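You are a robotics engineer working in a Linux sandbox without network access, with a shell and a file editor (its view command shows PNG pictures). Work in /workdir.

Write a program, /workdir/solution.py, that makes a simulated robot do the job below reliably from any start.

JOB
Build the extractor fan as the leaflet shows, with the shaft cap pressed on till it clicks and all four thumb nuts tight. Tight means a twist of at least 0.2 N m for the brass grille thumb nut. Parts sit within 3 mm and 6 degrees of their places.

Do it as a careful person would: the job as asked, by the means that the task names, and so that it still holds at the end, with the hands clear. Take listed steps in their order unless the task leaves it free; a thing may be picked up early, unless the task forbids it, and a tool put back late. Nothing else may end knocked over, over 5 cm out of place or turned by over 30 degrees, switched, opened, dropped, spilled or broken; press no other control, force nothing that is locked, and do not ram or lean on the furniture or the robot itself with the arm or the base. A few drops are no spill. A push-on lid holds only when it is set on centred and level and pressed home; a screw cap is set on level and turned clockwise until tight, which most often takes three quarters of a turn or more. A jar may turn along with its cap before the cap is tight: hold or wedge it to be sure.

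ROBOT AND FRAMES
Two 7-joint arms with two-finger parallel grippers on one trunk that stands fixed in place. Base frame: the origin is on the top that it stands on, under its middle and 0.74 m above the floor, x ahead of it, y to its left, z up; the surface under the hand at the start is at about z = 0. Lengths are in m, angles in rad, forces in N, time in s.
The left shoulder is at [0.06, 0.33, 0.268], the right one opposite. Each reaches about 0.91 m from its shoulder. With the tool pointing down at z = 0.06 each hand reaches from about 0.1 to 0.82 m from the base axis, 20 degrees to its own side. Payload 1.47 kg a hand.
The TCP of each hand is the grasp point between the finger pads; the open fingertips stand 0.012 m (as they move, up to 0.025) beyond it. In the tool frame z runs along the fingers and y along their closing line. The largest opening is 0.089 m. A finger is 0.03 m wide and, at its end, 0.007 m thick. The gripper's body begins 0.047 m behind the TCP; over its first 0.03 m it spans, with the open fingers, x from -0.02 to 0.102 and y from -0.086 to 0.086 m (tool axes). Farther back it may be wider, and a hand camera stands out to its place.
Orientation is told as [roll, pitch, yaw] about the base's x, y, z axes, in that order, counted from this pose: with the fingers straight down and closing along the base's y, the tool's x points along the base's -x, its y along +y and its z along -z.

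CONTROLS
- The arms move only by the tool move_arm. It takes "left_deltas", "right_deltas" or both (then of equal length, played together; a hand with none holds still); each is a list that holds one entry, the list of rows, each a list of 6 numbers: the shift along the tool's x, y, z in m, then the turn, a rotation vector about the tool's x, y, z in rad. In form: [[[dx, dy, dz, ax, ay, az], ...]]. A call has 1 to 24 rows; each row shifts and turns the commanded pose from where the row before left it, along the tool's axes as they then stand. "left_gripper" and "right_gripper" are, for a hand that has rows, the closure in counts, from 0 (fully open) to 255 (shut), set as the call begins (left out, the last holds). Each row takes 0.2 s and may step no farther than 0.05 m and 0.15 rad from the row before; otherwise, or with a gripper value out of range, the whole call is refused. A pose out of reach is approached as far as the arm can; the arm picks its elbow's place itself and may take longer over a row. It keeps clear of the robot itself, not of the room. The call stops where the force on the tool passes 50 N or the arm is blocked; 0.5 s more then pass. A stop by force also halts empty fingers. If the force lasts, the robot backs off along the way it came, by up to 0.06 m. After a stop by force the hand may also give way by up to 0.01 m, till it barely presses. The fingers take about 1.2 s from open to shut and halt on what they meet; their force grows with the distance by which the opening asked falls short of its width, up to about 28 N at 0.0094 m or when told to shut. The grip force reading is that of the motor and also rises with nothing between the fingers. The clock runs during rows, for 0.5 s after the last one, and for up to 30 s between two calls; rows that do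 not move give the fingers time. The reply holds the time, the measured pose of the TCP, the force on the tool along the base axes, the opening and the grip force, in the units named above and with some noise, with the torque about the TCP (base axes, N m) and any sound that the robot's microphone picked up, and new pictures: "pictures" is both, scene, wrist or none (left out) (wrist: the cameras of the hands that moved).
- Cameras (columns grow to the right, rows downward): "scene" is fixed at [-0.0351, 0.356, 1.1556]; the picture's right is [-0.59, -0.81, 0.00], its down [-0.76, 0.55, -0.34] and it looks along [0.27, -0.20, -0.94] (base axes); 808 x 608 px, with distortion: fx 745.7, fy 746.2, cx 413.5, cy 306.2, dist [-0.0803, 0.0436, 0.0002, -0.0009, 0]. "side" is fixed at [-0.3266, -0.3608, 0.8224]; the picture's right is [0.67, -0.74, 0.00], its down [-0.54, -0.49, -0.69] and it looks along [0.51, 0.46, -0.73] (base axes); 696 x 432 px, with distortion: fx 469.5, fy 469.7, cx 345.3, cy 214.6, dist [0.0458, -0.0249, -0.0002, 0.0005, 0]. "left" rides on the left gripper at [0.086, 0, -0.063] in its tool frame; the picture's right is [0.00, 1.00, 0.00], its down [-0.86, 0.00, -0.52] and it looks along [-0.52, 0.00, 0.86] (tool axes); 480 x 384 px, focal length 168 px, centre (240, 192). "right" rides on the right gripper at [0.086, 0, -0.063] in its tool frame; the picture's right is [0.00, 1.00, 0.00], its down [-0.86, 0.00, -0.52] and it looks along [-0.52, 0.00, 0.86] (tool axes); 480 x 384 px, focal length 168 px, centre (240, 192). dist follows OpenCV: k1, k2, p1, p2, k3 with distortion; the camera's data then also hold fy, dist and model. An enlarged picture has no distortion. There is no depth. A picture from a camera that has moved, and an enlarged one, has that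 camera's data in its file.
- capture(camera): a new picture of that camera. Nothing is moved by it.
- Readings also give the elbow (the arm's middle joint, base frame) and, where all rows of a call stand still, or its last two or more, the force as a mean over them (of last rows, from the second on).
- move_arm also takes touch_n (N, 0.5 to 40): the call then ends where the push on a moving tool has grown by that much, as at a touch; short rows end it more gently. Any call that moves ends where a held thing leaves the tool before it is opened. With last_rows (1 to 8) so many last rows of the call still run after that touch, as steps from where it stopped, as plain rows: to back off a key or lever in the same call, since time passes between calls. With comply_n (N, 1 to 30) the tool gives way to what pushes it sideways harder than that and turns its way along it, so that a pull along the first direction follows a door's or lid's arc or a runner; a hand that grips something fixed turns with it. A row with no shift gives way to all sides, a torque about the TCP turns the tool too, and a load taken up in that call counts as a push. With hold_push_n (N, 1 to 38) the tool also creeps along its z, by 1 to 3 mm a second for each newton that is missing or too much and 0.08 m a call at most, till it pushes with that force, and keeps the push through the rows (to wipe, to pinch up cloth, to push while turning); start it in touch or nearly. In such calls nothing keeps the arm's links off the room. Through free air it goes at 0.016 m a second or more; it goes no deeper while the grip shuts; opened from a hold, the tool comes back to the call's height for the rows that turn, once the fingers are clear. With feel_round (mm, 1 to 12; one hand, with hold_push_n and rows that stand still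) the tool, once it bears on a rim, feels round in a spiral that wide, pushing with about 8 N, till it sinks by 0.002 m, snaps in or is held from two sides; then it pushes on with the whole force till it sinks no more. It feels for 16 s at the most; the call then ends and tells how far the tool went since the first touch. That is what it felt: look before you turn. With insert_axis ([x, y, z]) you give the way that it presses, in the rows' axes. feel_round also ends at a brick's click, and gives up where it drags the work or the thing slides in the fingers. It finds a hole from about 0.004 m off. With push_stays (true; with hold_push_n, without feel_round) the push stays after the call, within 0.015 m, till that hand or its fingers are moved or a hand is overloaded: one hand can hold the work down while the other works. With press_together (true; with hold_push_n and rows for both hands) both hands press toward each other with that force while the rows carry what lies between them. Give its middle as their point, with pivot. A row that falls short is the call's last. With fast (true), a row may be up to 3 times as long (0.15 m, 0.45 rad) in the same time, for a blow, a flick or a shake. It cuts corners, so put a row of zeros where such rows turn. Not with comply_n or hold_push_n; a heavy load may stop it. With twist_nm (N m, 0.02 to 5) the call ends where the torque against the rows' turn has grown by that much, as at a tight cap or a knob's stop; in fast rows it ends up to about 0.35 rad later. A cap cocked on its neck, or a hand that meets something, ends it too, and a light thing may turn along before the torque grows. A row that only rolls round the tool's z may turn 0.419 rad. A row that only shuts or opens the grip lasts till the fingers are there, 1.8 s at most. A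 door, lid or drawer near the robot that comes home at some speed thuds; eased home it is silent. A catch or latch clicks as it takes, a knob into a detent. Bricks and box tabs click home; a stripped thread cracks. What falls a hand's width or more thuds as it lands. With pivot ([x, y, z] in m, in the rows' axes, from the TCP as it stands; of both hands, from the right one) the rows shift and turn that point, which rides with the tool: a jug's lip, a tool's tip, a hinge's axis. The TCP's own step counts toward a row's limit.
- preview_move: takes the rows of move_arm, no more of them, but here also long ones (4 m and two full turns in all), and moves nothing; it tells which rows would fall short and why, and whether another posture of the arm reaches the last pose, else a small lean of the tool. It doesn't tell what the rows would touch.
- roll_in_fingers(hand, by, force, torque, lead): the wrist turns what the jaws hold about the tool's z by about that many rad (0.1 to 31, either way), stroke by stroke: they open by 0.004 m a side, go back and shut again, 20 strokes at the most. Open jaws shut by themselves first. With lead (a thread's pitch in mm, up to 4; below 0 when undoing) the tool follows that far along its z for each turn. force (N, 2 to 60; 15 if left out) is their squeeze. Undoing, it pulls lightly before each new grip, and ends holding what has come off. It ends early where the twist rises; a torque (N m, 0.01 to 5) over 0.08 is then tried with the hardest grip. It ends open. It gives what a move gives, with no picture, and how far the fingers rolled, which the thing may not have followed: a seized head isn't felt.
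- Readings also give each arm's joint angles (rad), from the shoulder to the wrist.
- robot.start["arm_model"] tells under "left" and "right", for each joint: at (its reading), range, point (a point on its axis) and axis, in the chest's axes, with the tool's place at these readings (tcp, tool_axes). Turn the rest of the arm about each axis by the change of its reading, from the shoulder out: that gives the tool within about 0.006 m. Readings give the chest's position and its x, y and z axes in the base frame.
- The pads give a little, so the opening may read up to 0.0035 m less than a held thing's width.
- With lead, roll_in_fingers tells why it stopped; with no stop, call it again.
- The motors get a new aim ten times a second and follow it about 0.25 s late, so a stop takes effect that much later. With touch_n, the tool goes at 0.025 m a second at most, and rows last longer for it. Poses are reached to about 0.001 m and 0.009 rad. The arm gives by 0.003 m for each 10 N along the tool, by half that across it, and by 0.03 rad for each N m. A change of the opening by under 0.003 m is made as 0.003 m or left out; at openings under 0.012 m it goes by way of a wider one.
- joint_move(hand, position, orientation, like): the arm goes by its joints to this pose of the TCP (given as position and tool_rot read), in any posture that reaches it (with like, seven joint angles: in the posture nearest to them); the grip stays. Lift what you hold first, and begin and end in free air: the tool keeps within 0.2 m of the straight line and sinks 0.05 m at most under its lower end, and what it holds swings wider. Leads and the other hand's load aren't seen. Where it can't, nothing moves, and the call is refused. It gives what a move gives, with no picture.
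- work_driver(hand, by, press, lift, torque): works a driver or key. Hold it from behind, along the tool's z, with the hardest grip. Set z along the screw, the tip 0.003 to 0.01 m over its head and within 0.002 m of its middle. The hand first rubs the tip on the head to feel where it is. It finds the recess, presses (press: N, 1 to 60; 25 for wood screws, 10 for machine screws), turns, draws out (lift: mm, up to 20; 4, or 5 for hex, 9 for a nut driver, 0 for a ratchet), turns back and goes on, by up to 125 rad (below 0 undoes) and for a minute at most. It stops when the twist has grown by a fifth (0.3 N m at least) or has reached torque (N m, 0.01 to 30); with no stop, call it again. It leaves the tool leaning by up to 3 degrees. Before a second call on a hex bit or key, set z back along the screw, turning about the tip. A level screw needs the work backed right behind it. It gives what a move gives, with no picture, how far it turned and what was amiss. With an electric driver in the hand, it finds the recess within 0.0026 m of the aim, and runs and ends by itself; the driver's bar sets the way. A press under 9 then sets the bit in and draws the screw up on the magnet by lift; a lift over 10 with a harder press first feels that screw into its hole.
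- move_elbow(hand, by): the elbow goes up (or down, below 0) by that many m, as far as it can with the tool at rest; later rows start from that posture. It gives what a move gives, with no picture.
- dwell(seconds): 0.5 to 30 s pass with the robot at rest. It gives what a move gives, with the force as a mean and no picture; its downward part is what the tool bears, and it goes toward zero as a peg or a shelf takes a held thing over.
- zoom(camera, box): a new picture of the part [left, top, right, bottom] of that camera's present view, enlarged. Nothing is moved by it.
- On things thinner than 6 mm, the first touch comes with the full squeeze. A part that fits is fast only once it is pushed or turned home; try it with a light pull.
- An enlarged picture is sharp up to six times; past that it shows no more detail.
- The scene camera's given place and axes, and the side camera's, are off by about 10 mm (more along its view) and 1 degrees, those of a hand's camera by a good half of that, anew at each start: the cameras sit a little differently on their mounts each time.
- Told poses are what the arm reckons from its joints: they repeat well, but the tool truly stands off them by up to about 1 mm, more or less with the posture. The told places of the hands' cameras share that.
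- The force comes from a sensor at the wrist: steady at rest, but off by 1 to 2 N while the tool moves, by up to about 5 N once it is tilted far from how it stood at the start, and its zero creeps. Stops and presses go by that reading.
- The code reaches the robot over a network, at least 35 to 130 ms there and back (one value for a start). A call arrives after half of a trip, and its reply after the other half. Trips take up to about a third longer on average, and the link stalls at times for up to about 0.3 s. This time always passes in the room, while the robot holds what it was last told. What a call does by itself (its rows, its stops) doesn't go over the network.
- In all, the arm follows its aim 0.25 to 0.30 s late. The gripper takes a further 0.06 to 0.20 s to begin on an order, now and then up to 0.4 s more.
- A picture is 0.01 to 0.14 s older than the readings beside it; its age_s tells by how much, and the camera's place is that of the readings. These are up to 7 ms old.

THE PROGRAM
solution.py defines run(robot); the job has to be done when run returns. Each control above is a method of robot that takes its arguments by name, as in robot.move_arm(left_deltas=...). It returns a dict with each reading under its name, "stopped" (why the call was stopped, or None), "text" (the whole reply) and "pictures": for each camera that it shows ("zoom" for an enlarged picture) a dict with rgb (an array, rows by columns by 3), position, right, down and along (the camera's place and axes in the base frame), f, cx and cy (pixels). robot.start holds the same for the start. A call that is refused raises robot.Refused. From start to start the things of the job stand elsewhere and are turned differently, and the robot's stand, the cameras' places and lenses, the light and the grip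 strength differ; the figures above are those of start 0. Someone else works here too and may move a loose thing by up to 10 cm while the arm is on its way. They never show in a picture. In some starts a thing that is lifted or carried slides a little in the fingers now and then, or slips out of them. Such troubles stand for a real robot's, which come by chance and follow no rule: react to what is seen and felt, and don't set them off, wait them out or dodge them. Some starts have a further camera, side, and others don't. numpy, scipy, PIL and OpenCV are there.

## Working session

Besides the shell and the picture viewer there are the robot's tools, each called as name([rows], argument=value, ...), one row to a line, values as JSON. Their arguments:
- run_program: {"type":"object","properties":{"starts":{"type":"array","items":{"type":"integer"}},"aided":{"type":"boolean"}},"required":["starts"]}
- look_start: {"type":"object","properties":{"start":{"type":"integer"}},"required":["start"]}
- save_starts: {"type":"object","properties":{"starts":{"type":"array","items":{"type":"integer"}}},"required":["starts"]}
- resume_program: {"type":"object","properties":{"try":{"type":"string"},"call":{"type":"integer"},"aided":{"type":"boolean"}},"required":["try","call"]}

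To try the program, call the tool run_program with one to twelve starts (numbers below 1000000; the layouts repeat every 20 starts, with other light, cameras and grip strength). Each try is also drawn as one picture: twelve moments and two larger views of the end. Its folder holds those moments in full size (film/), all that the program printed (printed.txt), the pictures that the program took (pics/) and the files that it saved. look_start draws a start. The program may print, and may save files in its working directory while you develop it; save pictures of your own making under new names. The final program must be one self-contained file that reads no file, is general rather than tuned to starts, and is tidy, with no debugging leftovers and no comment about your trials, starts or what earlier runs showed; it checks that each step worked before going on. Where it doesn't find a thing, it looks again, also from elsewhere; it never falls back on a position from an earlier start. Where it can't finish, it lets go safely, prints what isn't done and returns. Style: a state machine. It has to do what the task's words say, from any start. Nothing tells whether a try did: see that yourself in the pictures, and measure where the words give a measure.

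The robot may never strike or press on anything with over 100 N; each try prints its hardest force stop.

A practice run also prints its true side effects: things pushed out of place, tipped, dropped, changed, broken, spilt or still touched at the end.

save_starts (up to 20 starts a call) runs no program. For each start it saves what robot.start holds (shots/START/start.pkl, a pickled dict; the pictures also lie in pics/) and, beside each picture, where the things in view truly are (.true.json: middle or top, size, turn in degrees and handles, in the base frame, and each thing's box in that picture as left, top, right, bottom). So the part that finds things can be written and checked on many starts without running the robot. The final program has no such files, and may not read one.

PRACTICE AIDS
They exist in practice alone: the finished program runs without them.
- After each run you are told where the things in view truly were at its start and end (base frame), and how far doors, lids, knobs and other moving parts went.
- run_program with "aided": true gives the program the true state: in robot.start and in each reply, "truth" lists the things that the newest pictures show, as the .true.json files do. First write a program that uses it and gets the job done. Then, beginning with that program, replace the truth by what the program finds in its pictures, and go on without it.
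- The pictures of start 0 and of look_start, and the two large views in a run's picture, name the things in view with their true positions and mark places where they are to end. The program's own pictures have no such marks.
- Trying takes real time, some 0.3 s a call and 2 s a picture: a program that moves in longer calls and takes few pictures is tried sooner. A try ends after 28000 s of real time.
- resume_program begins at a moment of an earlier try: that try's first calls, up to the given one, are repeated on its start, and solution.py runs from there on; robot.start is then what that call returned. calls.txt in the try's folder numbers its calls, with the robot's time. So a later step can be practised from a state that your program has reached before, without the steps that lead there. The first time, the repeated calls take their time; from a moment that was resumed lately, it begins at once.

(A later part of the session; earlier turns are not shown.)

```bash
cd /workdir && cat src/47_scout.py src/48_plan.py
```

```text
# ---------------------------------------------------------------- keeping track of the parts

FAN_LEVELS = MAT_TOP + vec(0.013, PLATE_TOP, 0.065, 0.1, 0.129)


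class Scout(Cell):
    """A cell that finds the loose parts with its hand cameras."""

    def close_up(self, arm, thing):
        """An enlarged view of a loose part, or of where one may be."""
        view = self.view(arm, thing.middle, 1.3 * thing.shape.radius + 0.012)
        return view.without(lambda cover: cover.kind is thing.kind and overlap(cover, thing))

    def enter(self, view, fit):
        bench = self.bench
        thing = set_straight(view, fit, bench.floor, bench.fan(), (0, MAT_TOP, *FAN_LEVELS))
        bench.note(thing)
        return thing

    def refit(self, arm, thing):
        """Looks closely at a known part; gives it as it lies now, or None if it is not there."""
        view = self.close_up(arm, thing)
        self.bench.forget(thing)
        fit = fit_part(view, thing, 0.002)
        plain = fit.score > 0.86 and view.share_shown(fit.thing) > 0.35
        if not plain and (fit.score < 0.8 or not is_there(view, fit)):
            seed = view.on_level(view.project(thing.middle), thing.foot)
            fit = recognise(view, thing.kind, seed)
        return self.enter(view, fit) if fit else None

    def examine(self, arm, kind, seed, levels):
        """Looks closely at a patch of a part's colour, which may lie on any of the levels."""
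        eye = (arm.tool @ CAMERA).p
        spots = [eye + (seed - eye) * (eye[2] - level) / (eye[2] - seed[2]) for level in levels]
        view = self.close_up(arm, kind.at(Pose(spots[0] - flat(kind.shape.centre))))
        fits = [fit for spot in spots for fit in [recognise(view, kind, spot)] if fit]
        fits = [fit for fit in fits if self.bench.can_hold(fit.thing)]
        return self.enter(view, max(fits, key=lambda fit: fit.score)) if fits else None

    def scan(self, arm, astray=None):
        """Updates the loose parts in a hand camera's view; astray may also lie on the fan."""
        bench, view = self.bench, self.view(arm)
        eye = view.camera.p
        sight = min(1.25 * eye[2], 0.36)
        for thing in bench.loose:
            alone = view.without(lambda cover: cover is thing)
            if (norm(flat(thing.middle - eye)) < sight and alone.share_shown(thing) > 0.8 and
                    Patch.of_part(alone, thing.middle, thing.kind).colour_share(thing) < 0.1):
                self.refit(arm, thing)
        view.covers, fan = self.covers(looking=arm), bench.fan()
        bare = view.without(lambda cover: is_frame(cover) or cover.kind and cover not in bench.loose)
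        floor = Patch(bare, flat(eye) + Z * MAT_TOP / 2, 0.002, sight)
        behind = [floor.behind(thing, 0.003) for thing in fan]
        on_fan = np.any(behind, axis=0) | floor.behind(Thing(FRAME, bench.frame))
        free = cv2.erode(floor.seen.astype(np.uint8), np.ones((3, 3))) > 0
        free &= bench.on_top(floor.points) & (norm(floor.points - floor.centre, axis=2) < sight)
        for kind in sorted(LEAFLET_ORDER, key=lambda kind: -kind.blot):
            areas = [(free & ~on_fan, [MAT_TOP / 2])] if bench.unfitted(kind) else []
            if kind is astray:
                alike = [cells for thing, cells in zip(fan, behind)
                         if thing.kind and thing.kind.colour == kind.colour]
                areas.append((floor.seen & on_fan & ~np.any(alike, axis=0), FAN_LEVELS))
            for area, levels in areas:
                for seed in floor.seeds(kind, area)[:8]:
                    if not any(thing.hides(eye, seed[None], 0.003)[0] for thing in bench.loose):
                        self.examine(arm, kind, seed, levels)
        return lambda points: view.shows(points) & (norm(flat(points - eye), axis=1) < 0.85 * sight)

    def search(self, done, near, astray=None, looks=24):
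        """Looks over the bench, from a point outwards, till done() holds; tells if it does."""
        grid = np.stack(np.meshgrid(np.arange(-0.33, 0.3, 0.025), np.arange(-0.6, 0.61, 0.025),
                                    [MAT_TOP]), -1).reshape(-1, 3)
        spots = self.bench.origin.out(grid)
        spots = spots[np.all([thing.shape.distance(thing.pose.into(spots)) > 0.015
                              for thing in self.bench.fixtures + [arm.stand for arm in self.arms]], 0)]
        hope = np.exp(-norm(flat(spots - near), axis=1) / 0.25)
        apart, used = cdist(spots, spots), []
        for _ in range(looks):
            if done():
                break
            best = np.argmax(np.exp(-(apart / 0.12) ** 2) @ hope * hope)
            arm = self.visit(spots[best], 0.25, used)
            if arm:
                used.append(arm.tool)
                shows = self.scan(arm, astray)
                hope[np.all([shows(spots + 0.015 * d) for d in (X, Y, -X, -Y)], 0)] *= 0.03
            hope[apart[best] < 0.04] *= 0.3
        return done()

    def survey(self, arm):
        return self.view(arm, self.bench.frame.p + Z * 0.08, 0.13)

    def locate_fan(self, views):
        """Updates where the frame stands, as it has some play, and where the shaft is."""
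        def fit_from(pose, kind, reach, free):
            thing = kind.at(pose.shifted(Z * kind.seat)) if kind else Thing(FRAME, pose)
            plain = [view.without(lambda cover: cover.kind is kind if kind else is_frame(cover))
                     for view in views]
            return fit_edges(plain, thing, free, reach)

        def level(pose):
            return upright(flat(pose.p) + Z * MAT_TOP, pose.yaw)

        bench = self.bench
        guide = None if bench.unfitted(GRILLE) else GRILLE      # it hides most of the frame
        play = leeway((0.0015, 0.0015, 0.0007), (0, 0, 0.015))
        fit = max((fit_from(level(pose), guide, reach, play)
                   for pose, reach in ((bench.frame, 0.002), (bench.origin, 0.0035))),
                  key=lambda fit: fit.score)
        if fit.score > 0.5 and guide:
            bench.frame = fit.thing.pose.shifted(-Z * GRILLE.seat)
            fit = fit_from(bench.frame, None, 0.0008, leeway((0.0004, 0.0004, 0), (0, 0, 0.003)))
        if fit.score > 0.5:
            bench.frame = fit.thing.pose
        if bench.fitted and bench.fitted[-1].kind in (MOTOR, IMPELLER):
            host = bench.fan()[-1]
            fit = fit_edges([view.without(lambda cover: cover.kind is host.kind) for view in views],
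                            host, leeway((0.001, 0.001, 0), (0, 0, 0.03)), 0.002)
            if fit.score > 0.5:
                bench.fitted[-1] = host.at(bench.frame.inv() @ fit.thing.pose)

    def see_on_fan(self, arm, guesses):
        """Looks for a part at about one of some poses on the fan; gives it as it is, or None."""
        kind, point = guesses[0].kind, (guesses[0].middle + guesses[-1].middle) / 2
        for stale in self.bench.lying(kind):
            if norm(flat(stale.middle - point)) < 0.01:
                self.bench.forget(stale)
        view = self.view(arm, point, 1.3 * kind.shape.radius + 0.012 + norm(point - guesses[0].middle))
        plain = view.without(lambda cover: is_frame(cover) and kind.count == 1)
        fit = max((fit_edges([plain], guess, leeway((0.001, 0.001, 0.002), (0.02, 0.02, 0.06)), 0.003)
                   for guess in guesses), key=lambda fit: fit.score)
        if fit.score < kind.score - 0.12:
            return None
        views = [self.survey(arm), view]
        for view in views:
            view.covers.append(fit.thing)
        self.locate_fan(views)
        return fit.thing
# ---------------------------------------------------------------- planning how to handle a part

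Plan = namedtuple("Plan", "arm tools run opening")      # tool poses in a row, and their postures
Pick = namedtuple("Pick", Plan._fields + ("thing", "load", "direct"))   # direct: fit it as taken

CARRY = STUD_TIP + 0.03             # the height above the frame at which parts are carried
CLEAR = MAT_TOP + CARRY + 0.035     # a height of the TCP from which the arm is free to travel
HOVER = 0.1             # the distances from a grip at which the hand stops to look
NEAR = 0.025
STRAIGHT = 0.31         # the greatest pitch of a grip in which a part is fitted
SHIFTS = (0, 0.006, -0.006, 0.011, -0.011)      # of a part across the pads
ROLL_STEP = 0.25
NUT_OPENING = 0.034
UPRIGHT, ON_SIDE, ANYHOW = 0, 4, 8      # the costs of the ways to put a part down


def best_first(trials, patience=6000):
    """Follows up the cheapest of some (cost, trial) pairs, and yields the plans that come of it.

    A trial is a generator: it yields the further costs that it meets, and returns a plan or None.
    """
    heap = [(cost, i, trial) for i, (cost, trial) in enumerate(trials)]
    heapq.heapify(heap)
    while heap and patience:
        patience -= 1
        cost, i, trial = heapq.heappop(heap)
        try:
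            heapq.heappush(heap, (cost + next(trial), i, trial))
        except StopIteration as end:
            if end.value:
                yield end.value


def hand_gap(tools, opening, obstacles, needed):
    """The room that a hand has at some poses; the search ends once it is less than needed."""
    least = 0.01
    for tool in tools:
        for thing, other in itertools.product(hand_at(tool, opening), obstacles):
            least = min(least, thing.gap(other, 0.01))
            if least < needed:
                return least
    return least


def path_of(tools):
    """Poses along straight moves through some poses, the lowest first."""
    return sorted((a.towards(b, share) for a, b in zip(tools, tools[1:])
                   for share in np.linspace(0, 1, 2 + int(norm(a.p - b.p) / 0.025))),
                  key=lambda tool: tool.p[2])


def backed(tool, distance):
    return tool.shifted(-distance * tool.axis)


def grasps(thing):
    """The ways to point the fingers at a part: (the part, either end up; tool axes; pitch)."""
    kind = thing.kind
    ends = [thing]
    if kind.either_end and thing.pose.tilt > 0.8:
        ends.append(thing.at(thing.pose.turned(np.pi * thing.pose.R[:, 0], thing.middle)))
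    for part in ends:
        slope = (Z if part.pose.tilt > 0.03 else X) @ part.pose.R
        yaws = np.pi / 2 + around(kind.sides) if kind.sides else np.arctan2(*slope[1::-1]) + around(24)
        for yaw, pitch in itertools.product(yaws, wrap(around(42))):
            axes = part.pose.R @ pointing_down(yaw, pitch)
            if axes[2, 2] < -0.25 and axes[2, 0] > -0.65 and abs(axes[2, 1]) < 0.5:
                yield part, axes, pitch


def rests(load):
    """The ways to put a held part down: (cost, the tool's pose counted from the spot)."""
    kind, axis = load.kind, TOOL_DOWN @ load.pose.axis
    level = -np.arctan2(axis[0], axis[2])
    ways = [(UPRIGHT + 4 * abs(lean), level + lean) for lean in (0, 0.15, -0.15, 0.3, -0.3)
            if abs(lean) <= kind.settles]
    if np.pi / 2 in kind.leans:
        ways += [(ON_SIDE + 4 * abs(lean), level + lean + side) for lean in (0, 0.15, -0.15)
                 for side in (np.pi / 2, -np.pi / 2)]
    for cost, pitch in ways + [(ANYHOW, 0)]:
        tool = Pose(R=pointing_down(0, pitch))
        *hand, part = hand_at(tool, kind.width, load)
        drop = max(0, part.foot + 0.0015 - min(thing.foot for thing in hand))
        if drop < 0.007 or cost == ANYHOW:
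            yield cost + 300 * drop, tool.shifted(Z * (drop - part.foot) - flat(part.middle))


class Planner(Scout):
    """A cell that works out how to pick, put down, fit and turn the parts."""

    def __init__(self, robot):
        super().__init__(robot)
        self.failed = []        # the tool poses of grips that did not work

    def effort(self, arm, p, axes):
        """The cost of taking an arm's tool to a pose."""
        own, other = (norm(flat(p - a.shoulder)) for a in (arm, self.other(arm)))
        return (0.2 * (arm is not self.active) + 0.5 * norm(p - arm.tool.p)
                + 0.08 * norm(axes - arm.tool.R)
                + 4 * max(0, abs(own - 0.4) - 0.15) + 5 * max(0, 0.28 - other)
                + 60 * max(0, 0.17 - other) + 1.5 * arm.refused(p))

    def fit_fingers(self, arm, tools, kind, but=None):
        """The opening with which a hand can pass through some poses, and its cost; or None.

        At the lowest of them the fingers open or shut on a part.
        """
        floor, lowest = self.bench.floor, min(tools, key=lambda tool: tool.p[2])
        if hand_gap([lowest], kind.width, floor, 0.0011) < 0.0011:
            return None
        near = [thing for thing in self.obstacles(arm, but) + [arm.stand]
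                if thing not in floor and thing.room(lowest.p[None], 0, 0.4) < 0.4]
        for spare in (0.012, 0.006):
            opening = kind.width + spare
            gap = hand_gap(path_of(tools), opening, near, 0.002)
            if gap >= 0.002 and hand_gap([lowest], opening, floor, 0.0011) >= 0.0011:
                return opening, 150 * (0.01 - gap) + 100 * (0.012 - spare)
        return None

    def share_hidden(self, thing, tool):
        """How much of a part other things hide from a hand's camera, on its way in to a pose."""
        points = thing.points[::1 + len(thing.points) // 30]
        others = [other for other in self.bench.fan() + self.bench.loose if other is not thing]
        return max(np.any([other.hides((backed(tool, d) @ CAMERA).p, points) for other in others], 0).mean()
                   for d in (HOVER, NEAR))

    def workable(self, arm, tools, but=None):
        """The postures for some straight moves, if the other arm can make way for them."""
        run = self.reach(arm, tools, self.obstacles(arm, but))
        return run if run and self.can_make_way(arm, run) else None

    def try_carrying(self, arm, tools, load, but):
        """The trial of straight moves that end where a held part is let go."""
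        others = [thing for thing in self.bench.loose if thing is not but]
        fingers = self.fit_fingers(arm, tools, load.kind, but)
        if not fingers or least_gap([load.at(t @ load.pose) for t in path_of(tools)], others) < 0.001:
            return None
        opening, cost = fingers
        yield cost
        run = self.workable(arm, tools, but)
        return run and Plan(arm, tools, run, opening)

    def picks(self, things, aside=False):
        """The ways to take one of some loose parts, to fit it or just to put it aside."""
        def trials():
            for thing in things:
                kind, shift = thing.kind, self.bench.way_out(thing)
                lift = Z * max(MAT_TOP + CARRY - thing.foot, 0.03)
                ways_up[thing] = [lift] if shift is None else [shift, flat(shift) + lift]
                depths = dict.fromkeys((kind.pinch - kind.tips, 0.0035, 0.001))
                for (part, axes, pitch), arm in itertools.product(grasps(thing), self.arms):
                    pinch = part.pose.out(Z * kind.pinch)
                    direct = abs(pitch) < STRAIGHT and not aside
                    cost = (self.effort(arm, pinch, axes) + 1.5 * (1 + axes[2, 2])
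                            + min(3 * abs(pitch), 3) + 3 * (not direct)
                            + sum(0.5 + 1.5 * (norm(tool.R - axes) < 0.6) for tool in self.failed
                                  if norm(tool.p - pinch) < 0.05))
                    settled = []
                    for (i, depth), along in itertools.product(enumerate(depths), SHIFTS):
                        offset = (along, 0, depth - fingertip(kind.width))
                        yield (cost + 100 * abs(along) + 0.7 * i,
                               trial(arm, thing, part, pinch, axes, offset, direct, settled))

        def trial(arm, thing, part, pinch, axes, offset, direct, settled):
            if settled:
                return None
            tool = Pose(pinch + axes @ offset, axes)
            load = part.at(tool.inv() @ part.pose)
            tools = [backed(tool, HOVER), tool, *map(tool.shifted, ways_up[thing])]
            fingers = self.fit_fingers(arm, tools, thing.kind, thing)
            if not fingers or hand_gap([tool], fingers[0], [thing], 0.0015) < 0.0015:
                return None
            rest = min(cost for cost, _ in rests(load))
            yield fingers[1] + (0 if direct else rest) + 5 * self.share_hidden(thing, tool)
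            run = not settled and self.workable(arm, tools, thing)
            if not run:
                settled.append(tool)
                return None
            if direct and not any(self.fittings(arm, load, thing)):
                direct = False
                yield 3 + rest
            if direct or rest < ANYHOW and any(self.set_downs(arm, load, thing)):
                settled.append(tool)
                return Pick(arm, tools, run, fingers[0], thing, load, direct)
            return None

        ways_up = {}
        return best_first(trials(), 15000)

    def set_downs(self, arm, load, but=None):
        """The ways to put a held part down on a free spot of the mat."""
        bench, radius = self.bench, load.shape.radius
        low, high = MAT.ends[:, :2] + vec(1, -1)[:, None] * (radius + 0.01)
        spots = bench.origin.out([(x, y, MAT_TOP) for x in np.arange(low[0], high[0], 0.04)
                                  for y in np.arange(low[1], high[1], 0.04)])
        others = [thing for thing in self.obstacles(arm, but) + [arm.stand] if thing not in bench.floor]
        ways = sorted(rests(load), key=lambda way: way[0])[:4]

        def trials():
            for spot in spots:
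                room = min(thing.room(spot[None] + Z * 0.01, radius, 0.07) for thing in others)
                awkward = 3 * abs(norm(flat(spot - arm.shoulder)) - 0.4)
                for (cost, rest), yaw in itertools.product(ways if room > 0.005 else (), around(12)):
                    tool = upright(spot, yaw) @ rest
                    yield (cost + awkward + 30 * (0.07 - room) + self.effort(arm, tool.p, tool.R),
                           self.try_carrying(arm, [tool.shifted(Z * 0.12), tool], load, but))

        return best_first(trials(), 300)

    def over_seat(self, load, spin, height):
        """The tool's pose that holds a part over its seat, at a height above the frame."""
        place = upright(flat(self.bench.seat(load.kind)) + Z * height, spin)
        return self.bench.frame @ place @ load.pose.inv()

    def fittings(self, arm, load, but=None):
        """The ways to bring a held part to its seat: from a look-out, over it, and down."""
        kind = load.kind

        def trials():
            for spin in around(kind.sides or 12):
                high, low = (self.over_seat(load, spin, z) for z in (CARRY, kind.seat + kind.short))
                tools = [high.shifted(-0.05 * flat(high.R[:, 0])), high, low]
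                yield self.effort(arm, high.p, high.R), self.try_carrying(arm, tools, load, but)

        return best_first(trials())

    def sweep(self, arm, posture, way, nut):
        """The postures through which a hand on a nut is free to roll one way about its z."""
        tool, obstacles, run = arm.tool_at(posture), self.obstacles(arm, nut), []
        while len(run) * ROLL_STEP < 5.9:
            tool = tool @ Pose(R=turn(Z * way * ROLL_STEP))
            posture = arm.follow(posture, tool)
            if (not arm.allows(posture, 0.22) or arm.link_room(posture, obstacles) < 0
                    or hand_gap([tool], NUT_OPENING, obstacles + [arm.stand], 0.002) < 0.002):
                break
            run.append(posture)
        return run

    def descents(self, thing, point, opening):
        """The ways to bring the fingertips straight down to a point at a part on the fan."""
        def trial(arm, tool):
            tools = [Pose(flat(tool.p) + Z * CLEAR, tool.R), tool]
            run = self.workable(arm, tools, thing)
            if not run or hand_gap(tools[:1], opening, self.obstacles(arm, thing), 0.008) < 0.008:
                return None
            if thing.kind is NUT:
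                stroke = self.sweep(arm, run[-1], 1, thing) + self.sweep(arm, run[-1], -1, thing)
                yield max(0, 5.2 - len(stroke) * ROLL_STEP) / 2
                run = len(stroke) > 3 and self.can_make_way(arm, stroke) and run + stroke
            return run and Plan(arm, tools, run, opening)

        tools = [Pose(point + Z * fingertip(opening), pointing_down(yaw)) for yaw in around(12)]
        return best_first((self.effort(arm, tool.p, tool.R), trial(arm, tool))
                          for arm in self.arms for tool in tools)

    def set_out(self, plans, there=lambda plan: False):
        """Takes an arm to the start of the first plan that it can get to; gives that plan."""
        for plan in itertools.islice(plans, 24):
            arm = plan.arm
            if arm.refused(plan.tools[0].p) > 4:
                continue
            if not arm.load and abs(arm.opening - plan.opening) > 0.002:
                arm.grip(plan.opening)
            if there(plan) or self.go(arm, plan.run, plan.tools[0]):
                return plan
        return None
```

```bash
cd /workdir && cat src/50_job.py; cat dev/hook.py dev/drive.py dev/st.sh dev/lg.sh
```

```text
# ---------------------------------------------------------------- the job

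State = enum.Enum("State", "SET_UP NEXT_PART FIND APPROACH GRIP SET_DOWN FIT CHECK PRESS SCREW "
                           "RECOVER WITHDRAW DONE")

PRESS_FORCE = 41
TWIST_STEP = 0.08
STEPS_PER_PART = 90
SETBACKS_PER_PART = 7


def is_tight(torques):
    """Whether a nut has twice borne well over 0.2 N m; less will do if the grip gives no more."""
    enough = np.interp(len(torques), (20, 50), (0.29, 0.24))
    return torques[-1] > enough and sum(torque > enough - 0.02 for torque in torques) > 1


class Job(Planner):
    """The state machine. Each state is a method of that name, which gives the next state."""

    def __init__(self, robot):
        super().__init__(robot)
        self.kind = None            # the kind of part whose turn it is
        self.arm = self.arms[0]     # the arm that works on it
        self.pick = None            # how it, or a part in its way, is to be taken
        self.placed = None          # the part, once it is on the fan
        self.fastened = False       # whether it is pressed home or tight
        self.to_turn = 0.0          # how far a nut is still expected to run freely
        self.last_seen = None
        self.steps = self.setbacks = 0

    def run(self):
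        state = State.SET_UP
        while state is not State.DONE:
            self.steps += 1
            if self.steps > STEPS_PER_PART:
                state = State.WITHDRAW
            try:
                state = getattr(self, state.name.lower())()
            except (Setback, self.robot.Refused) as trouble:
                print(f"{state.name}: {trouble}")
                self.setbacks += 1
                if state is State.WITHDRAW:
                    state = State.DONE
                else:
                    state = State.RECOVER if self.setbacks <= SETBACKS_PER_PART else State.WITHDRAW
        left = [f"{kind.name} x{self.bench.unfitted(kind)}" for kind in LEAFLET_ORDER
                if self.bench.unfitted(kind)]
        print("Not fitted: " + ", ".join(left) if left else "The fan is built.")

    # ---- states

    def set_up(self):
        bench = self.bench
        self.locate_frame()
        for arm in self.arms:
            self.calibrate(arm)
        self.last_seen = bench.frame.p
        self.search(lambda: all(map(bench.all_found, LEAFLET_ORDER)), self.last_seen)
        bench.fixtures += [Thing(PEG, sleeve.pose) for sleeve in bench.lying(SLEEVE)
                           if sleeve.pose.tilt < 0.1]
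        return State.NEXT_PART

    def next_part(self):
        self.kind = next(filter(self.bench.unfitted, LEAFLET_ORDER), None)
        self.placed, self.fastened, self.failed = None, False, []
        for arm in self.arms:
            arm.refusals.clear()
        self.steps = self.setbacks = 0
        return State.FIND if self.kind else State.WITHDRAW

    def find(self):
        bench, kind = self.bench, self.kind
        self.search(lambda: bench.all_found(kind), self.last_seen, kind if self.setbacks else None, 3)
        if not self.search(lambda: bench.lying(kind), self.last_seen, kind, 30):
            bench.phantoms.clear()
            raise Setback(f"no {kind.name} is to be seen")
        parts = bench.lying(kind)
        for part in parts:
            if self.miss(part) is not None:
                return self.judge(part)
        self.arm, self.pick = self.active, None
        pick = self.set_out(self.picks(parts)) or self.set_out(self.picks(bench.neighbours(parts), True))
        if not pick:
            for part in parts:
                bench.forget(part)
            raise Setback(f"there is no way to take the {kind.name}")
        self.pick = pick
        return State.APPROACH

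    def approach(self):
        def there(plan):
            return (plan.arm is arm and norm(plan.tools[0].p - here.p) < 0.025
                    and here.turn_to(plan.tools[0]) < 0.35)

        arm, thing = self.pick.arm, self.pick.thing
        self.arm, self.last_seen, here = arm, thing.middle, arm.tool
        self.scan(arm)
        thing, planned = self.refit(arm, thing), self.pick.tools[1]
        self.pick = thing and self.set_out(self.picks([thing], thing.kind is not self.kind), there)
        if not self.pick:
            self.failed.append(planned)
            return State.FIND
        return State.GRIP if there(self.pick) else State.APPROACH

    def grip(self):
        arm, (hover, planned, *way_up), _, _, thing, load, direct = self.pick
        kind = thing.kind
        self.failed.append(planned)
        arm.move(hover)
        arm.move(backed(planned, NEAR), touch_n=5)
        fit = fit_edges([self.close_up(arm, thing)], thing,
                        leeway((0.0015, 0.0015, 0.0005), (0.015, 0.015, 0.03)), 0.002)
        if fit.score < kind.score - 0.12:
            arm.move(hover)
            return State.APPROACH
        tool = fit.thing.pose @ thing.pose.inv() @ planned
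        if arm.touch(tool) > 0.0025:
            raise Setback(f"the fingers met something on their way to the {kind.name}")
        if arm.stopped:
            arm.nudge(Z * 0.001)
        arm.grip(0)
        if not -0.004 - kind.gives < arm.opening - kind.width < 0.004:
            if sum(norm(pose.p - planned.p) < 0.015 for pose in self.failed) > 1:
                self.bench.phantoms.append(thing)
                self.bench.forget(thing)
            raise Setback(f"the fingers did not close on the {kind.name}")
        self.bench.forget(thing)
        arm.load = load.at(load.pose.shifted(arm.tool.into(tool.p) * (1, 0, 1)))
        for pose in way_up:
            arm.move(tool.shifted(pose.p - planned.p))
        self.look_in_hand()
        self.failed.pop()
        return State.FIT if direct else State.SET_DOWN

    def set_down(self):
        arm = self.arm
        plan = self.set_out(self.set_downs(arm, arm.load))
        if not plan:
            raise Setback(f"there is no way to put the {arm.load.kind.name} down")
        down = plan.tools[1]
        arm.move(down.shifted(Z * 0.03))
        arm.touch(down, 3)
        part = arm.held
        self.let_go(plan.opening)
        self.bench.note(part)
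        self.last_seen = part.middle
        return State.FIND

    def fit(self):
        arm, kind = self.arm, self.kind
        plan = self.set_out(self.fittings(arm, arm.load))
        if not plan:
            return State.SET_DOWN
        self.look_in_hand()
        survey = self.survey(arm)
        self.locate_fan([survey])
        snaps = arm.snaps
        for attempt in range(3):
            if not self.well_held():
                raise Setback(f"the {kind.name} has slid in the fingers")
            arm.move(self.aim(CARRY if attempt == 0 else kind.entry + 0.015))
            if attempt == 0 and kind.entry + 0.03 < CARRY:
                arm.move(self.aim(kind.entry + 0.015))
            self.locate_fan([survey, self.look_in_hand()])
            arm.move(self.aim(kind.entry + 0.008))
            if self.insert(attempt > 0):
                self.placed, self.fastened = arm.held, arm.snaps > snaps
                self.to_turn = 2 * np.pi * NUT.short / LEAD
                self.let_go(plan.opening)
                return State.CHECK
            arm.move(arm.tool.shifted(Z * (kind.entry + 0.015 - self.height())))
        raise Setback(f"the {kind.name} does not go on")

    def check(self):
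        bench, kind = self.bench, self.kind
        spin = (bench.frame.inv() @ self.placed.pose).yaw
        heights = [0] if self.fastened or kind is GROMMET else np.arange(0, kind.short + 0.005, 0.006)
        arm, used = self.active, []
        for _ in range(3):
            guesses = [kind.at(bench.frame @ upright(bench.seat(kind) + Z * z, spin)) for z in heights]
            point = guesses[-1].middle
            if used or norm(flat(arm.tool.p - point)) > 0.05:
                arm = self.visit(point, 0.13, used)
            if not arm:
                break
            used.append(arm.tool)
            part = self.see_on_fan(arm, guesses)
            if part:
                return self.judge(part)
        if self.fastened:
            return self.judge(kind.at(bench.frame @ upright(bench.seat(kind), spin)))
        self.placed, self.last_seen = None, bench.frame.p
        raise Setback(f"the {kind.name} is not in its place")

    def press(self):
        part, kind = self.placed, self.kind
        height = part.shape.points[:, 2].max()
        plan = self.come_over(part.pose.p + Z * height, 0.011 if kind is IMPELLER else 0.0)
        arm, top, snaps = self.arm, plan.tools[1], plan.arm.snaps
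        home = self.bench.frame.p[2] + kind.seat + height + fingertip(plan.opening)
        arm.move(top.shifted(Z * 0.012))
        arm.touch(Pose(flat(top.p) + Z * (home - 0.002), top.R), 3)
        reached = arm.push(home - 0.004, PRESS_FORCE, home + 0.0015 if kind is IMPELLER else 0)
        self.fastened = arm.snaps > snaps or abs(reached - home) < 0.002
        arm.rise(CLEAR)
        arm.grip(0.04)
        return State.CHECK

    def screw(self):
        nut = self.placed
        level = self.bench.frame.p[2] + NUT.seat + 0.0055
        plan = self.come_over(flat(nut.pose.p) + Z * level, NUT_OPENING)
        arm, place = self.arm, plan.tools[1].p
        if arm.touch(plan.tools[1]) > 0.002:
            raise Setback("the fingers met something on their way to the nut")
        idle, torques = [arm.torque[2]], []
        while not self.fastened and len(idle) < 40 and self.to_turn > -25 and len(torques) < 70:
            back = len(self.sweep(arm, arm.posture, -1, nut)) * ROLL_STEP
            arm.roll(-max(back - 0.2 * (len(idle) % 3), 0), NUT_OPENING, place)
            if arm.stopped and LOST not in arm.stopped:
                raise Setback(f"the {arm.hand} hand was stopped: {arm.stopped}")
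            idle.append(arm.torque[2])
            ahead = len(self.sweep(arm, arm.posture, 1, nut)) * ROLL_STEP
            ahead -= self.run_down(ahead, place)
            for _ in range(min(int(ahead / TWIST_STEP), 16) if arm.stopped else 0):
                torques.append(arm.twist(TWIST_STEP) - np.mean(idle[-4:]))
                self.fastened = is_tight(torques)
                if self.fastened or len(torques) > 5 and max(np.abs(torques[-6:])) < 0.07:
                    break
        self.let_go(NUT_OPENING)
        if not self.fastened:
            raise Setback("the nut does not get tight")
        return State.CHECK

    def recover(self):
        arm = self.arm = self.arm if self.arm.load else self.active
        lost, self.last_seen = LOST in arm.stopped, arm.tool.p
        if arm.load:
            seen = self.sees_load(arm)
            if not seen:
                arm.grip(0)
            if arm.opening > 0.005:
                arm.rise(max(CLEAR, arm.tool.p[2] + MAT_TOP + CARRY - arm.held.foot))
                go_on = seen and lost and self.pick and self.pick.direct
                return State.FIT if go_on else State.SET_DOWN
        self.let_go(min(max(arm.opening + 0.008, 0.03), FULL_OPENING))
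        if not self.kind:
            return State.SET_UP
        return State.CHECK if self.placed else State.FIND

    def withdraw(self):
        arm = self.arm
        if arm.load:
            try:
                self.set_down()
            except (Setback, self.robot.Refused):
                arm.touch(arm.tool.shifted(-Z * arm.held.foot), 3)
                self.let_go(arm.opening + 0.012)
        for arm in (self.active, self.other(self.active)):
            arm.rise(CLEAR + 0.03)
            if least_gap(arm.bulk(), self.bench.fan(), 0.15) < 0.15:
                self.park(arm, self.bench.fan())
        return State.DONE

    # ---- steps that the states share

    def come_over(self, point, opening):
        """Brings a hand over the placed part, ready to lower its fingertips to a point."""
        plan = self.set_out(self.descents(self.placed, point, opening))
        if not plan:
            raise Setback(f"there is no way to get at the {self.kind.name}")
        self.arm = plan.arm
        return plan

    def let_go(self, opening):
        self.arm.grip(opening)
        self.arm.load = None
        self.arm.rise(CLEAR)

    def sees_load(self, arm):
        """Updates how a part sits in the fingers; gives the view, or None if it does not show."""
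        view = self.close_up(arm, arm.held)
        held = fit_held(view, arm.held, arm.tool, arm.opening)
        if held:
            arm.load = held.at(arm.tool.inv() @ held.pose)
            view.covers.append(held)
        return held and view

    def look_in_hand(self):
        view = self.sees_load(self.arm)
        if not view:
            raise Setback(f"the {self.arm.load.kind.name} does not show between the fingers")
        return view

    def well_held(self):
        """Whether the held part still sits straight and deep enough in the fingers to be fitted."""
        load, kind = self.arm.load, self.kind
        x, _, z = load.pose.out(Z * kind.pinch)
        return (angle(load.pose.axis, -Z) < STRAIGHT + 0.15 and abs(x) < 0.015
                and -0.003 < fingertip(kind.width) - z < kind.pinch + 0.003)

    def aim(self, height):
        """The tool's pose, near its present one, that holds the part upright over its seat."""
        held, sides = self.bench.frame.inv() @ self.arm.held.pose, self.kind.sides
        spin = held.turned(tipping(held.axis, Z)).yaw
        if sides:
            spin -= wrap(spin, 2 * np.pi / sides)
        return self.over_seat(self.arm.load, spin, height)

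    def height(self):
        """The held part's height above the frame."""
        return self.bench.frame.into(self.arm.held.pose.p)[2]

    def insert(self, by_feel):
        """Lowers the held part to where it is let go; tells whether it has gone on."""
        def is_on():
            self.look_in_hand()
            return self.height() < kind.entry - 0.003

        kind = self.kind
        end = kind.seat + kind.short - 0.001
        self.lower(max(kind.entry - 0.008, end))
        if by_feel and self.height() > kind.entry - 0.003:
            self.arm.feel()
        if not is_on():
            return False
        if self.height() > end + 0.004:
            self.lower(end)
        return True

    def lower(self, height):
        """Lowers the held part to a height above the frame, pushing on where it catches."""
        arm = self.arm
        floor = arm.tool.p[2] + height - self.height()
        for _ in range(4):
            if arm.touch(Pose(flat(arm.tool.p) + Z * floor, arm.tool.R)) < 0.002:
                break
            touched = arm.tool.p[2]
            reached = arm.push(max(floor, touched - 0.008), 17 if self.kind in PRESS_FITS else 10)
            if reached > touched - 0.007:
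                break

    def run_down(self, stroke, place):
        """Grips the nut and turns it by a stroke, or till it resists; gives the angle turned."""
        arm, turned = self.arm, 0.0
        arm.stopped = ""
        for step, most in ((0.41, self.to_turn - 4), (0.15, 3.3)):
            by = min(stroke - turned, most)
            if by > 0.1 and not arm.stopped:
                sunk = (turned + by) * LEAD / (2 * np.pi)
                turned += arm.roll(by, 0.0, place - Z * sunk, step, twist_nm=0.1)
                if abs(arm.opening - NUT.width) > 0.004:
                    raise Setback("the fingers did not close on the nut")
        self.to_turn -= turned
        return turned

    def miss(self, part):
        """How far above its seat a part is, if it is otherwise in place; else None."""
        kind, pose = part.kind, self.bench.frame.inv() @ part.pose
        off = pose.p - self.bench.seat(kind)
        spin = wrap(pose.yaw, 2 * np.pi / kind.sides) if kind.sides else 0
        highest = kind.entry - kind.seat if kind in (*PRESS_FITS, NUT) else 0.003
        fits = norm(off[:2]) < 0.003 and max(pose.tilt, abs(spin)) < 0.1 and -0.004 < off[2] < highest
        return off[2] if fits else None

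    def judge(self, part):
        """Decides what a part on the fan still needs, and books it if it needs nothing."""
        bench, kind, high = self.bench, part.kind, self.miss(part)
        bench.note(part)
        if high is None:
            self.placed, self.fastened = None, False
            print(f"CHECK: the {kind.name} sits askew")
            return State.FIND
        self.placed = part
        if kind in (*PRESS_FITS, NUT) and (not self.fastened or high > 0.003):
            self.fastened = False
            return State.SCREW if kind is NUT else State.PRESS
        bench.book(part)
        return State.NEXT_PART


def run(robot):
    Job(robot).run()
# ---- dev hook: records calls of chosen functions for offline replay, and logs to a file
import pickle, time, sys, io, traceback
np.set_printoptions(precision=4,suppress=True,linewidth=200)
_G=globals(); _T0=time.time(); _LOG=open('log.txt','w'); _REC=open('rec.pkl','wb')
def L(*a): _LOG.write(' '.join(map(str,(f'{time.time()-_T0:5.0f}',*a)))+'\n'); _LOG.flush()
class _P(pickle.Pickler):
    def persistent_id(s,o):
        if isinstance(o,(Shape,Kind)):
            for k,v in _G.items():
                if v is o: return ('g',k)
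                if isinstance(v,Kind) and v.shape is o: return ('s',k)
        if isinstance(o,View):
            d={k:v for k,v in o.__dict__.items() if k not in('rgb','tone')}
            d['gains']=(cv2.GaussianBlur(o.rgb.astype('f4'),(0,0),0.8).sum((0,1))/o.tone.sum((0,1)))**-1
            return ('v',cv2.imencode('.jpg',o.rgb,[cv2.IMWRITE_JPEG_QUALITY,97,cv2.IMWRITE_JPEG_SAMPLING_FACTOR,cv2.IMWRITE_JPEG_SAMPLING_FACTOR_444])[1],d)
        if isinstance(o,tuple) and hasattr(o,'_fields'): return ('n',type(o).__name__,tuple(o))
        if isinstance(o,(Shape,Thing,Pose,Cylinder,Box,Dome,Mouth,Balls,Squashed)):
            return ('o',type(o).__name__,{k:v for k,v in o.__dict__.items() if not(k=='points' and isinstance(o,Thing))})
def rec(*o): _P(_REC).dump(o); _REC.flush()
def short(o):
    if isinstance(o,Thing): return f'{o.kind.name if o.kind else "thing"}{o.pose.p.round(4)} t{o.pose.tilt:.2f} y{o.pose.yaw:.2f}'
    if isinstance(o,Fit): return f'{short(o.thing)} s{o.score:.2f}'
    if isinstance(o,Kind): return o.name
    if isinstance(o,Arm): return o.hand
    if isinstance(o,Pose): return f'P{o.p.round(4)}'
    if isinstance(o,View): return 'v'
    if isinstance(o,(list,tuple)) and len(o)<5: return '('+', '.join(map(short,o))+')'
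    if isinstance(o,(float,np.floating)): return f'{o:.4f}'
    return str(o)[:60].replace('\n',' ')
def spy(owner,name,keep=False):
    f=_G[name] if owner is None else getattr(owner,name)
    def g(*a,**k):
        r=f(*a,**k); b=a if owner is None or owner is Arm else a[1:]
        L(' ',name,*map(short,b),'->',short(r))
        if keep: rec(name,b,r)
        return r
    _G.__setitem__(name,g) if owner is None else setattr(owner,name,g)
spy(None,'fit_held',True)
_rc=recognise
def recognise(v,k,seed):
    r=_rc(v,k,seed); who=sys._getframe(1).f_code.co_name
    if r or who=='refit': L('  recognise',k.name,seed,short(r),vs(r.thing) if r else '')
    if r or who=='refit' or k.colour not in('black','cream'): rec('recognise',(v,k,seed),r)
    return r
for _n in ('see_on_fan','refit'): spy(Scout,_n)
for _n in ('push','touch','roll','twist'): spy(Arm,_n)
_TRUTH=[[]]; _NOW=[0]; _N=[0]
_NAMES={'flap':'flap','motor':'motor','impeller':'impeller','grille':'fan grille','grommet':'grommet','sleeve':'sleeve','cap':'cap','nut':'nut'}
def vs(t):
    T=[x for x in _TRUTH[0] if _NAMES[t.kind.name] in x['name']]
    if not T: return 'no truth'
    x=min(T,key=lambda x:norm(t.middle-x['centre']))
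    return f"err{((t.middle-x['centre'])*1000).round(1)} tilt {np.degrees(t.pose.tilt):.0f}/{x['tilt']}"
class _Robot:
    def __init__(s,r): s.r=r; s.start=r.start; s.Refused=r.Refused
    def __getattr__(s,n):
        f=getattr(s.r,n)
        def g(**k):
            _N[0]+=1
            try: r=f(**k)
            except s.Refused as e: L('    REFUSED',n,str(e)[:200],{a:b for a,b in k.items() if 'deltas' not in a}); raise
            _NOW[0]=r.get('time',_NOW[0])
            if r.get('pictures') and 'truth' in r: _TRUTH[0]=r['truth']
            if n in('move_arm','joint_move'):
                h=k.get('hand') or ('left' if 'left_deltas' in k else 'right')
                extra=[l[:110] for l in r['text'].split('\n') if not l.startswith(('left_','right_','chest','time','head','left joints allow','right joints allow'))]
                L(f'    #{_N[0]} {_NOW[0]}',n[:2],h[0],r[h+'_position'],r[h+'_tool_rot'],'F',r[h+'_wrist_force'],'T',r[h+'_torque'][2],'w',r[h+'_width'],'q',np.round(r[h+'_joint angles'],1).tolist() if n[0]=='j' else '',*extra)
            return r
        return g
_fe=fit_edges; _KEEP=[None]
def fit_edges(views,guess,free,reach):
    r=_fe(views,guess,free,reach); who=sys._getframe(1).f_code.co_name
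    if who=='<genexpr>': who=sys._getframe(2).f_code.co_name
    if who in('grip','locate_fan','see_on_fan','fit_from'):
        L('  fit',who,short(r),'moved',((r.thing.middle-guess.middle)*1000).round(1),vs(r.thing) if guess.kind else ''); rec(who,(views,guess,free,reach),r)
    return r
class Job(Job):
    def sees_load(self,arm):
        old=arm.load.pose; r=super().sees_load(arm); new=arm.load.pose
        L('  in hand',bool(r),((new.p-old.p)*1000).round(1),np.degrees(turn_of(new.R@old.R.T)).round(1),vs(arm.held)); return r
def _wrap(n):
    f=getattr(Job,n)
    def g(self):
        L(f'== {n} {self.kind and self.kind.name} t={_NOW[0]} call={_N[0]}')
        try: r=f(self)
        except Exception as e: L('!! ',repr(e)); raise
        if n in('find','approach') and self.pick:
            p=self.pick; L('  pick',p.arm.hand,short(p.thing),'pitch',round(angle(p.load.pose.axis,-Z),2),'pinch',(p.load.pose.out(Z*p.thing.kind.pinch)*1000).round(1),p.direct)
        if n=='next_part': rec('state',self.bench.frame,self.bench.loose,self.bench.fitted,self.bench.fixtures[5:],[(a.mount,a.gains) for a in self.arms])
        return r
    setattr(Job,n,g)
for _s in State:
    if _s is not State.DONE: _wrap(_s.name.lower())
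_print=print
def print(*a): L('PRINT',*a); _print(f'[{_NOW[0]:.0f}]',*[str(x)[:110] for x in a])
def run(robot):
    try: Job(_Robot(robot)).run()
    except Exception: L(traceback.format_exc()); _print(traceback.format_exc()[-700:])
    _print('real',round(time.time()-_T0),'sim',_NOW[0])
#!/bin/bash
# st.sh RUN [FROM TO]: states in short
awk -v a=${2:-0} -v b=${3:-99999} '$1+0>=a && $1+0<=b { if ($2=="==") { if ($3=="next_part") printf "\n"; else {k=($4!=last)?$4":":""; last=$4; printf "%s%s@%s ", k, substr($3,1,4), $1} } else if ($2=="PRINT") {printf "[%s] ", substr($0,index($0,"PRINT")+6,50)} }' /workdir/runs/$1/log.txt | cut -c1-${4:-420}; echo
#!/bin/bash
# lg.sh RUN FROM TO : log lines between two real times, compacted
awk -v a=$2 -v b=$3 '$1+0>=a && $1+0<=b' /workdir/runs/$1/log.txt | sed 's/head pan, tilt: \[[^]]*\]//; s/, / /g; s/  */ /g; s/stopped in row \([0-9]*\) ([a-z]* hand): the/STOP\1/; s/ q *$//; s/\b0\.\([0-9]\)/.\1/g' | cut -c1-${4:-190}
```

```bash
cd /workdir && sed -n 1040,1100p runs/021_start60/log.txt | sed 's/head pan, tilt: \[[^]]*\]//; s/, / /g; s/  */ /g; s/\b0\.\([0-9]\)/.\1/g' | cut -c1-230; for r in runs/021_start*; do echo $r $(grep -c "other arm" $r/log.txt) $(grep -c "robot's body" $r/log.txt); done
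```

```text
 2501 == fit nut t=1075.8 call=809
 2505 #810 1079.0 jo l [.1881 .3052 .2088] [.002 .143 2.349] F [.5 .3 -.2] T -.04 w .0244 q [.0 -1.6 -.0 3.0 .1 1.7 -.8]
 2506 fit_held v nut[.1897 .3038 .1807] t0.00 y0.51 P[.1881 .3052 .2088] .0244 -> nut[.1904 .3034 .1805] t0.00 y0.51
 2506 in hand True [ .7 -.2 .3] [ .1 -0. .2] err[.4 .5 .5] tilt 0/0
 2508 #813 1080.4 mo l [.2214 .2712 .2098] [.0 .145 2.347] F [-.2 .6 -.4] T -.03 w .0244 q 
 2508 fit_held v nut[.2237 .2694 .1815] t0.00 y0.51 P[.2214 .2712 .2098] .0244 -> nut[.2241 .2695 .1817] t0.00 y0.51
 2508 in hand True [ .2 -.3 -.1] [0. .1 0. ] err[ 1.1 -.4 .7] tilt 0/0
 2510 #815 1081.6 mo l [.2224 .2713 .1859] [.007 .14 2.351] F [.1 .1 -.1] T -.03 w .0244 q 
 2515 #816 1083.3 mo l [.2221 .271 .1723] [.007 .14 2.349] F [-.9 .2 1.0] T -.03 w .0236 q stopped in row 4 (left hand): the force on the tool changed by as much as was asked; the commanded pose now li
 2515 touch left P[.2224 .2713 .1706] -> .0018
 2516 fit_held v nut[.2245 .2693 .1441] t0.00 y0.51 P[.2221 .271 .1723] .0236 -> nut[.2241 .2691 .1445] t0.01 y0.50
 2516 in hand True [-.1 .5 -.4] [.2 .6 .4] err[.1 .2 .5] tilt 0/0
 2518 #818 1084.7 mo l [.2221 .271 .1722] [.007 .14 2.349] F [.3 .3 .9] T -.03 w .0367 q 
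 2519 #819 1085.7 mo l [.2225 .2713 .2164] [.007 .14 2.351] F [.3 .5 .4] T -.04 w .0367 q 
 2519 == check nut t=1085.7 call=819
 2520 fit see_on_fan nut[.2239 .2695 .1433] t0.00 y0.50 s0.93 moved [-.2 .1 5.9] err[ 0. .5 -.7] tilt 0/0
 2520 fit see_on_fan nut[.2241 .2694 .1436] t0.00 y0.50 s0.93 moved [-.1 0. .2] err[ .1 .4 -.4] tilt 0/0
 2520 see_on_fan left (nut[.2241 .2694 .1374] t0.00 y0.50 nut[.2241 .2694 .1434] t0.00 y0.50) -> nut[.2241 .2694 .1436] t0.00 y0.50
 2520 == screw nut t=1085.7 call=821
 2523 #822 1088.9 mo r [.4838 -.3301 .4771] [-.072 -.057 .892] F [1.1 -.1 -.4] T -.05 w .034 q 
 2526 #823 1092.5 jo l [.1027 .0821 .6471] [-.059 .074 1.039] F [.3 .2 .2] T -.03 w .0367 q [1.3 -.2 .1 .8 .0 2.4 -.7]
 2531 #824 1099.2 jo r [.2238 .2693 .2161] [.001 .0 1.044] F [.9 .1 -.2] T -.06 w .034 q [1.3 .5 .0 1.3 -.0 1.3 -2.9]
 2533 #825 1101.9 mo r [.2245 .2692 .1678] [.002 .0 1.051] F [.9 -.1 -.3] T -.06 w .034 q 
 2533 touch right P[.2241 .2694 .1681] -> .0000
 2534 #826 1103.0 mo r [.2245 .2692 .1679] [.002 -.002 1.051] F [.7 .0 -.2] T -.06 w .034 q 
 2534 roll right 0 .0340 [.2241 .2694 .1681] -> -.0000
 2544 #827 1105.7 mo r [.2235 .2691 .1677] [.002 -.002 .04] F [1.5 .9 -.3] T -.08 w .0252 q right hand out of reach approached as far as the arm can: row 4 (row 4: the arm would meet the other arm; sho
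 2544 roll right 6.0000 .0000 [.2241 .2694 .1672] .4100 -> 1.0110
 2551 #828 1107.6 mo r [.2236 .2692 .1677] [.0 -.002 .04] F [1.0 -2.1 -.3] T -.07 w .0252 q right hand out of reach approached as far as the arm can: row 2 (row 2: the arm would meet the other arm; sho
 2551 roll right 3.3000 .0000 [.2241 .2694 .1674] .1500 -> .0000
 2556 #829 1109.9 mo r [.2244 .2691 .1689] [.002 -.002 .387] F [1.1 .2 -.4] T -.06 w .034 q 
 2556 roll right -.3500 .0340 [.2241 .2694 .1681] -> -.3470
 2562 #830 1111.6 mo r [.2243 .2691 .1689] [.001 -.002 .044] F [.7 -.3 .1] T -.06 w .0248 q right hand out of reach approached as far as the arm can: row 2 (row 2: the arm would meet the other arm; sho
 2562 roll right 5.2500 .0000 [.2241 .2694 .1673] .4100 -> .3430
 2567 #831 1112.7 mo r [.2243 .2691 .1689] [.001 -.002 .044] F [.8 .0 .0] T -.06 w .0248 q right hand out of reach approached as far as the arm can: row 2 (row 2: the arm would meet the other arm; sho
 2567 roll right 3.3000 .0000 [.2241 .2694 .1675] .1500 -> .0000
 2570 #832 1114.5 mo r [.2237 .2693 .1676] [.0 -.002 .794] F [.8 -.1 -.1] T -.06 w .0343 q 
 2570 roll right -.7500 .0340 [.2241 .2694 .1681] -> -.7500
 2577 #833 1116.5 mo r [.2241 .2692 .1676] [-.002 -.002 .035] F [.6 -3.1 .4] T -.04 w .0248 q right hand out of reach approached as far as the arm can: row 4 (row 4: the arm would meet the other arm; sho
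 2577 roll right 5.7500 .0000 [.2241 .2694 .1672] .4100 -> .7590
 2582 #834 1117.5 mo r [.2241 .2692 .1676] [-.002 -.002 .035] F [.4 -3.2 .5] T -.04 w .0248 q right hand out of reach approached as far as the arm can: row 2 (row 2: the arm would meet the other arm; sho
 2582 roll right 3.3000 .0000 [.2241 .2694 .1675] .1500 -> .0000
 2586 #835 1119.2 mo r [.2233 .27 .168] [-.002 -.002 .593] F [.8 -.2 .2] T -.07 w .0336 q 
 2586 roll right -.5500 .0340 [.2241 .2694 .1681] -> -.5580
 2591 #836 1120.9 mo r [.2243 .2695 .1679] [-.003 -.002 .037] F [.3 -3.7 .6] T -.04 w .0256 q right hand out of reach approached as far as the arm can: row 3 (row 3: the arm would meet the other arm; sho
 2591 roll right 5.5000 .0000 [.2241 .2694 .1672] .4100 -> .5560
 2596 #837 1122.0 mo r [.2243 .2696 .1679] [-.003 -.002 .037] F [.4 -3.5 .4] T -.05 w .0256 q right hand out of reach approached as far as the arm can: row 2 (row 2: the arm would meet the other arm; sho
 2596 roll right 3.3000 .0000 [.2241 .2694 .1675] .1500 -> .0000
 2599 #838 1123.3 mo r [.2238 .2698 .1678] [-.004 -.001 .395] F [.7 .2 -.2] T -.07 w .0343 q 
 2599 roll right -.3500 .0340 [.2241 .2694 .1681] -> -.3580
 2604 #839 1124.8 mo r [.2239 .2694 .168] [-.003 -.002 .045] F [1.1 -.2 .0] T -.04 w .024 q right hand out of reach approached as far as the arm can: row 2 (row 2: the arm would meet the other arm; sho
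 2604 roll right 5.2500 .0000 [.2241 .2694 .1673] .4100 -> .3500
 2609 #840 1125.9 mo r [.2239 .2694 .168] [-.004 -.002 .047] F [.9 .0 .1] T -.06 w .024 q right hand out of reach approached as far as the arm can: row 2 (row 2: the arm would meet the other arm; sho
 2609 roll right 3.3000 .0000 [.2241 .2694 .1675] .1500 -> -.0020
 2612 #841 1127.6 mo r [.2237 .2698 .1686] [-.004 -.002 .792] F [.6 -.1 -.4] T -.07 w .0336 q 
 2612 roll right -.7500 .0340 [.2241 .2694 .1681] -> -.7450
 2619 #842 1129.6 mo r [.2241 .2695 .1686] [-.005 -.002 .04] F [.4 -1.3 -.1] T -.07 w .024 q right hand out of reach approached as far as the arm can: row 4 (row 4: the arm would meet the other arm; sho
 2619 roll right 5.7500 .0000 [.2241 .2694 .1672] .4100 -> .7520
 2624 #843 1130.7 mo r [.2242 .2695 .1686] [-.005 -.002 .042] F [.0 -1.1 -.3] T -.08 w .024 q right hand out of reach approached as far as the arm can: row 2 (row 2: the arm would meet the other arm; sho
 2624 roll right 3.3000 .0000 [.2241 .2694 .1675] .1500 -> -.0020
 2627 #844 1132.3 mo r [.2238 .2703 .1683] [-.006 -.002 .592] F [.7 .1 -.4] T -.08 w .034 q 
runs/021_start60 105 1
runs/021_start61 10 5
runs/021_start62 3 1
runs/021_start64 0 0
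runs/021_start65 3 6
runs/021_start66 0 4
runs/021_start68 0 0
runs/021_start69 0 0
runs/021_start71 3 2
runs/021_start72 0 0
runs/021_start76 0 0
runs/021_start77 3 9
```

```bash
cd /workdir && dev/st.sh 021_start68 0 99999 900
```

```text
None:set_@0 
flap:find@384 appr@387 grip@394 fit@404 chec@419 
grommet:find@420 appr@423 grip@425 fit@433 chec@468 
find@469 appr@473 grip@476 fit@489 chec@522 
find@523 [FIND: there is no way to take the grommet] reco@569 find@572 appr@744 grip@778 set_@794 find@813 appr@814 grip@832 fit@846 chec@937 
find@938 appr@946 appr@960 appr@979 appr@1001 appr@1018 appr@1036 appr@1057 appr@1076 appr@1094 appr@1109 appr@1128 appr@1146 appr@1165 appr@1183 appr@1201 appr@1221 appr@1237 appr@1253 appr@1268 appr@1286 appr@1303 appr@1321 appr@1337 appr@1353 appr@1368 appr@1385 appr@1404 appr@1419 appr@1437 appr@1451 appr@1469 appr@1486 appr@1503 appr@1518 appr@1535 appr@1549 appr@1566 appr@1581 appr@1596 appr@1610 appr@1626 appr@1640 appr@1654 appr@1667 appr@1683 appr@1698 appr@1715 appr@1732 appr@1748 appr@1760 appr@1777 appr@1792 appr@1808 appr@1823 appr@1839 appr@1851 appr@1869 appr@1883 appr@1900 appr@1914 appr@1929 appr@1944 appr@1960 appr@1974 appr@1990 appr@2006 appr@2024 appr@2039 appr@2054 appr@2069 appr@2083 appr@2097 appr@2113 appr@2126 appr@2142 appr@2156 appr@2172 appr@2185 appr@2199 appr@2212 appr@2226 appr@2239 appr@2255 appr@2269 appr@2282 appr@2296 appr@2311 appr@2325 appr@2340 with
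```

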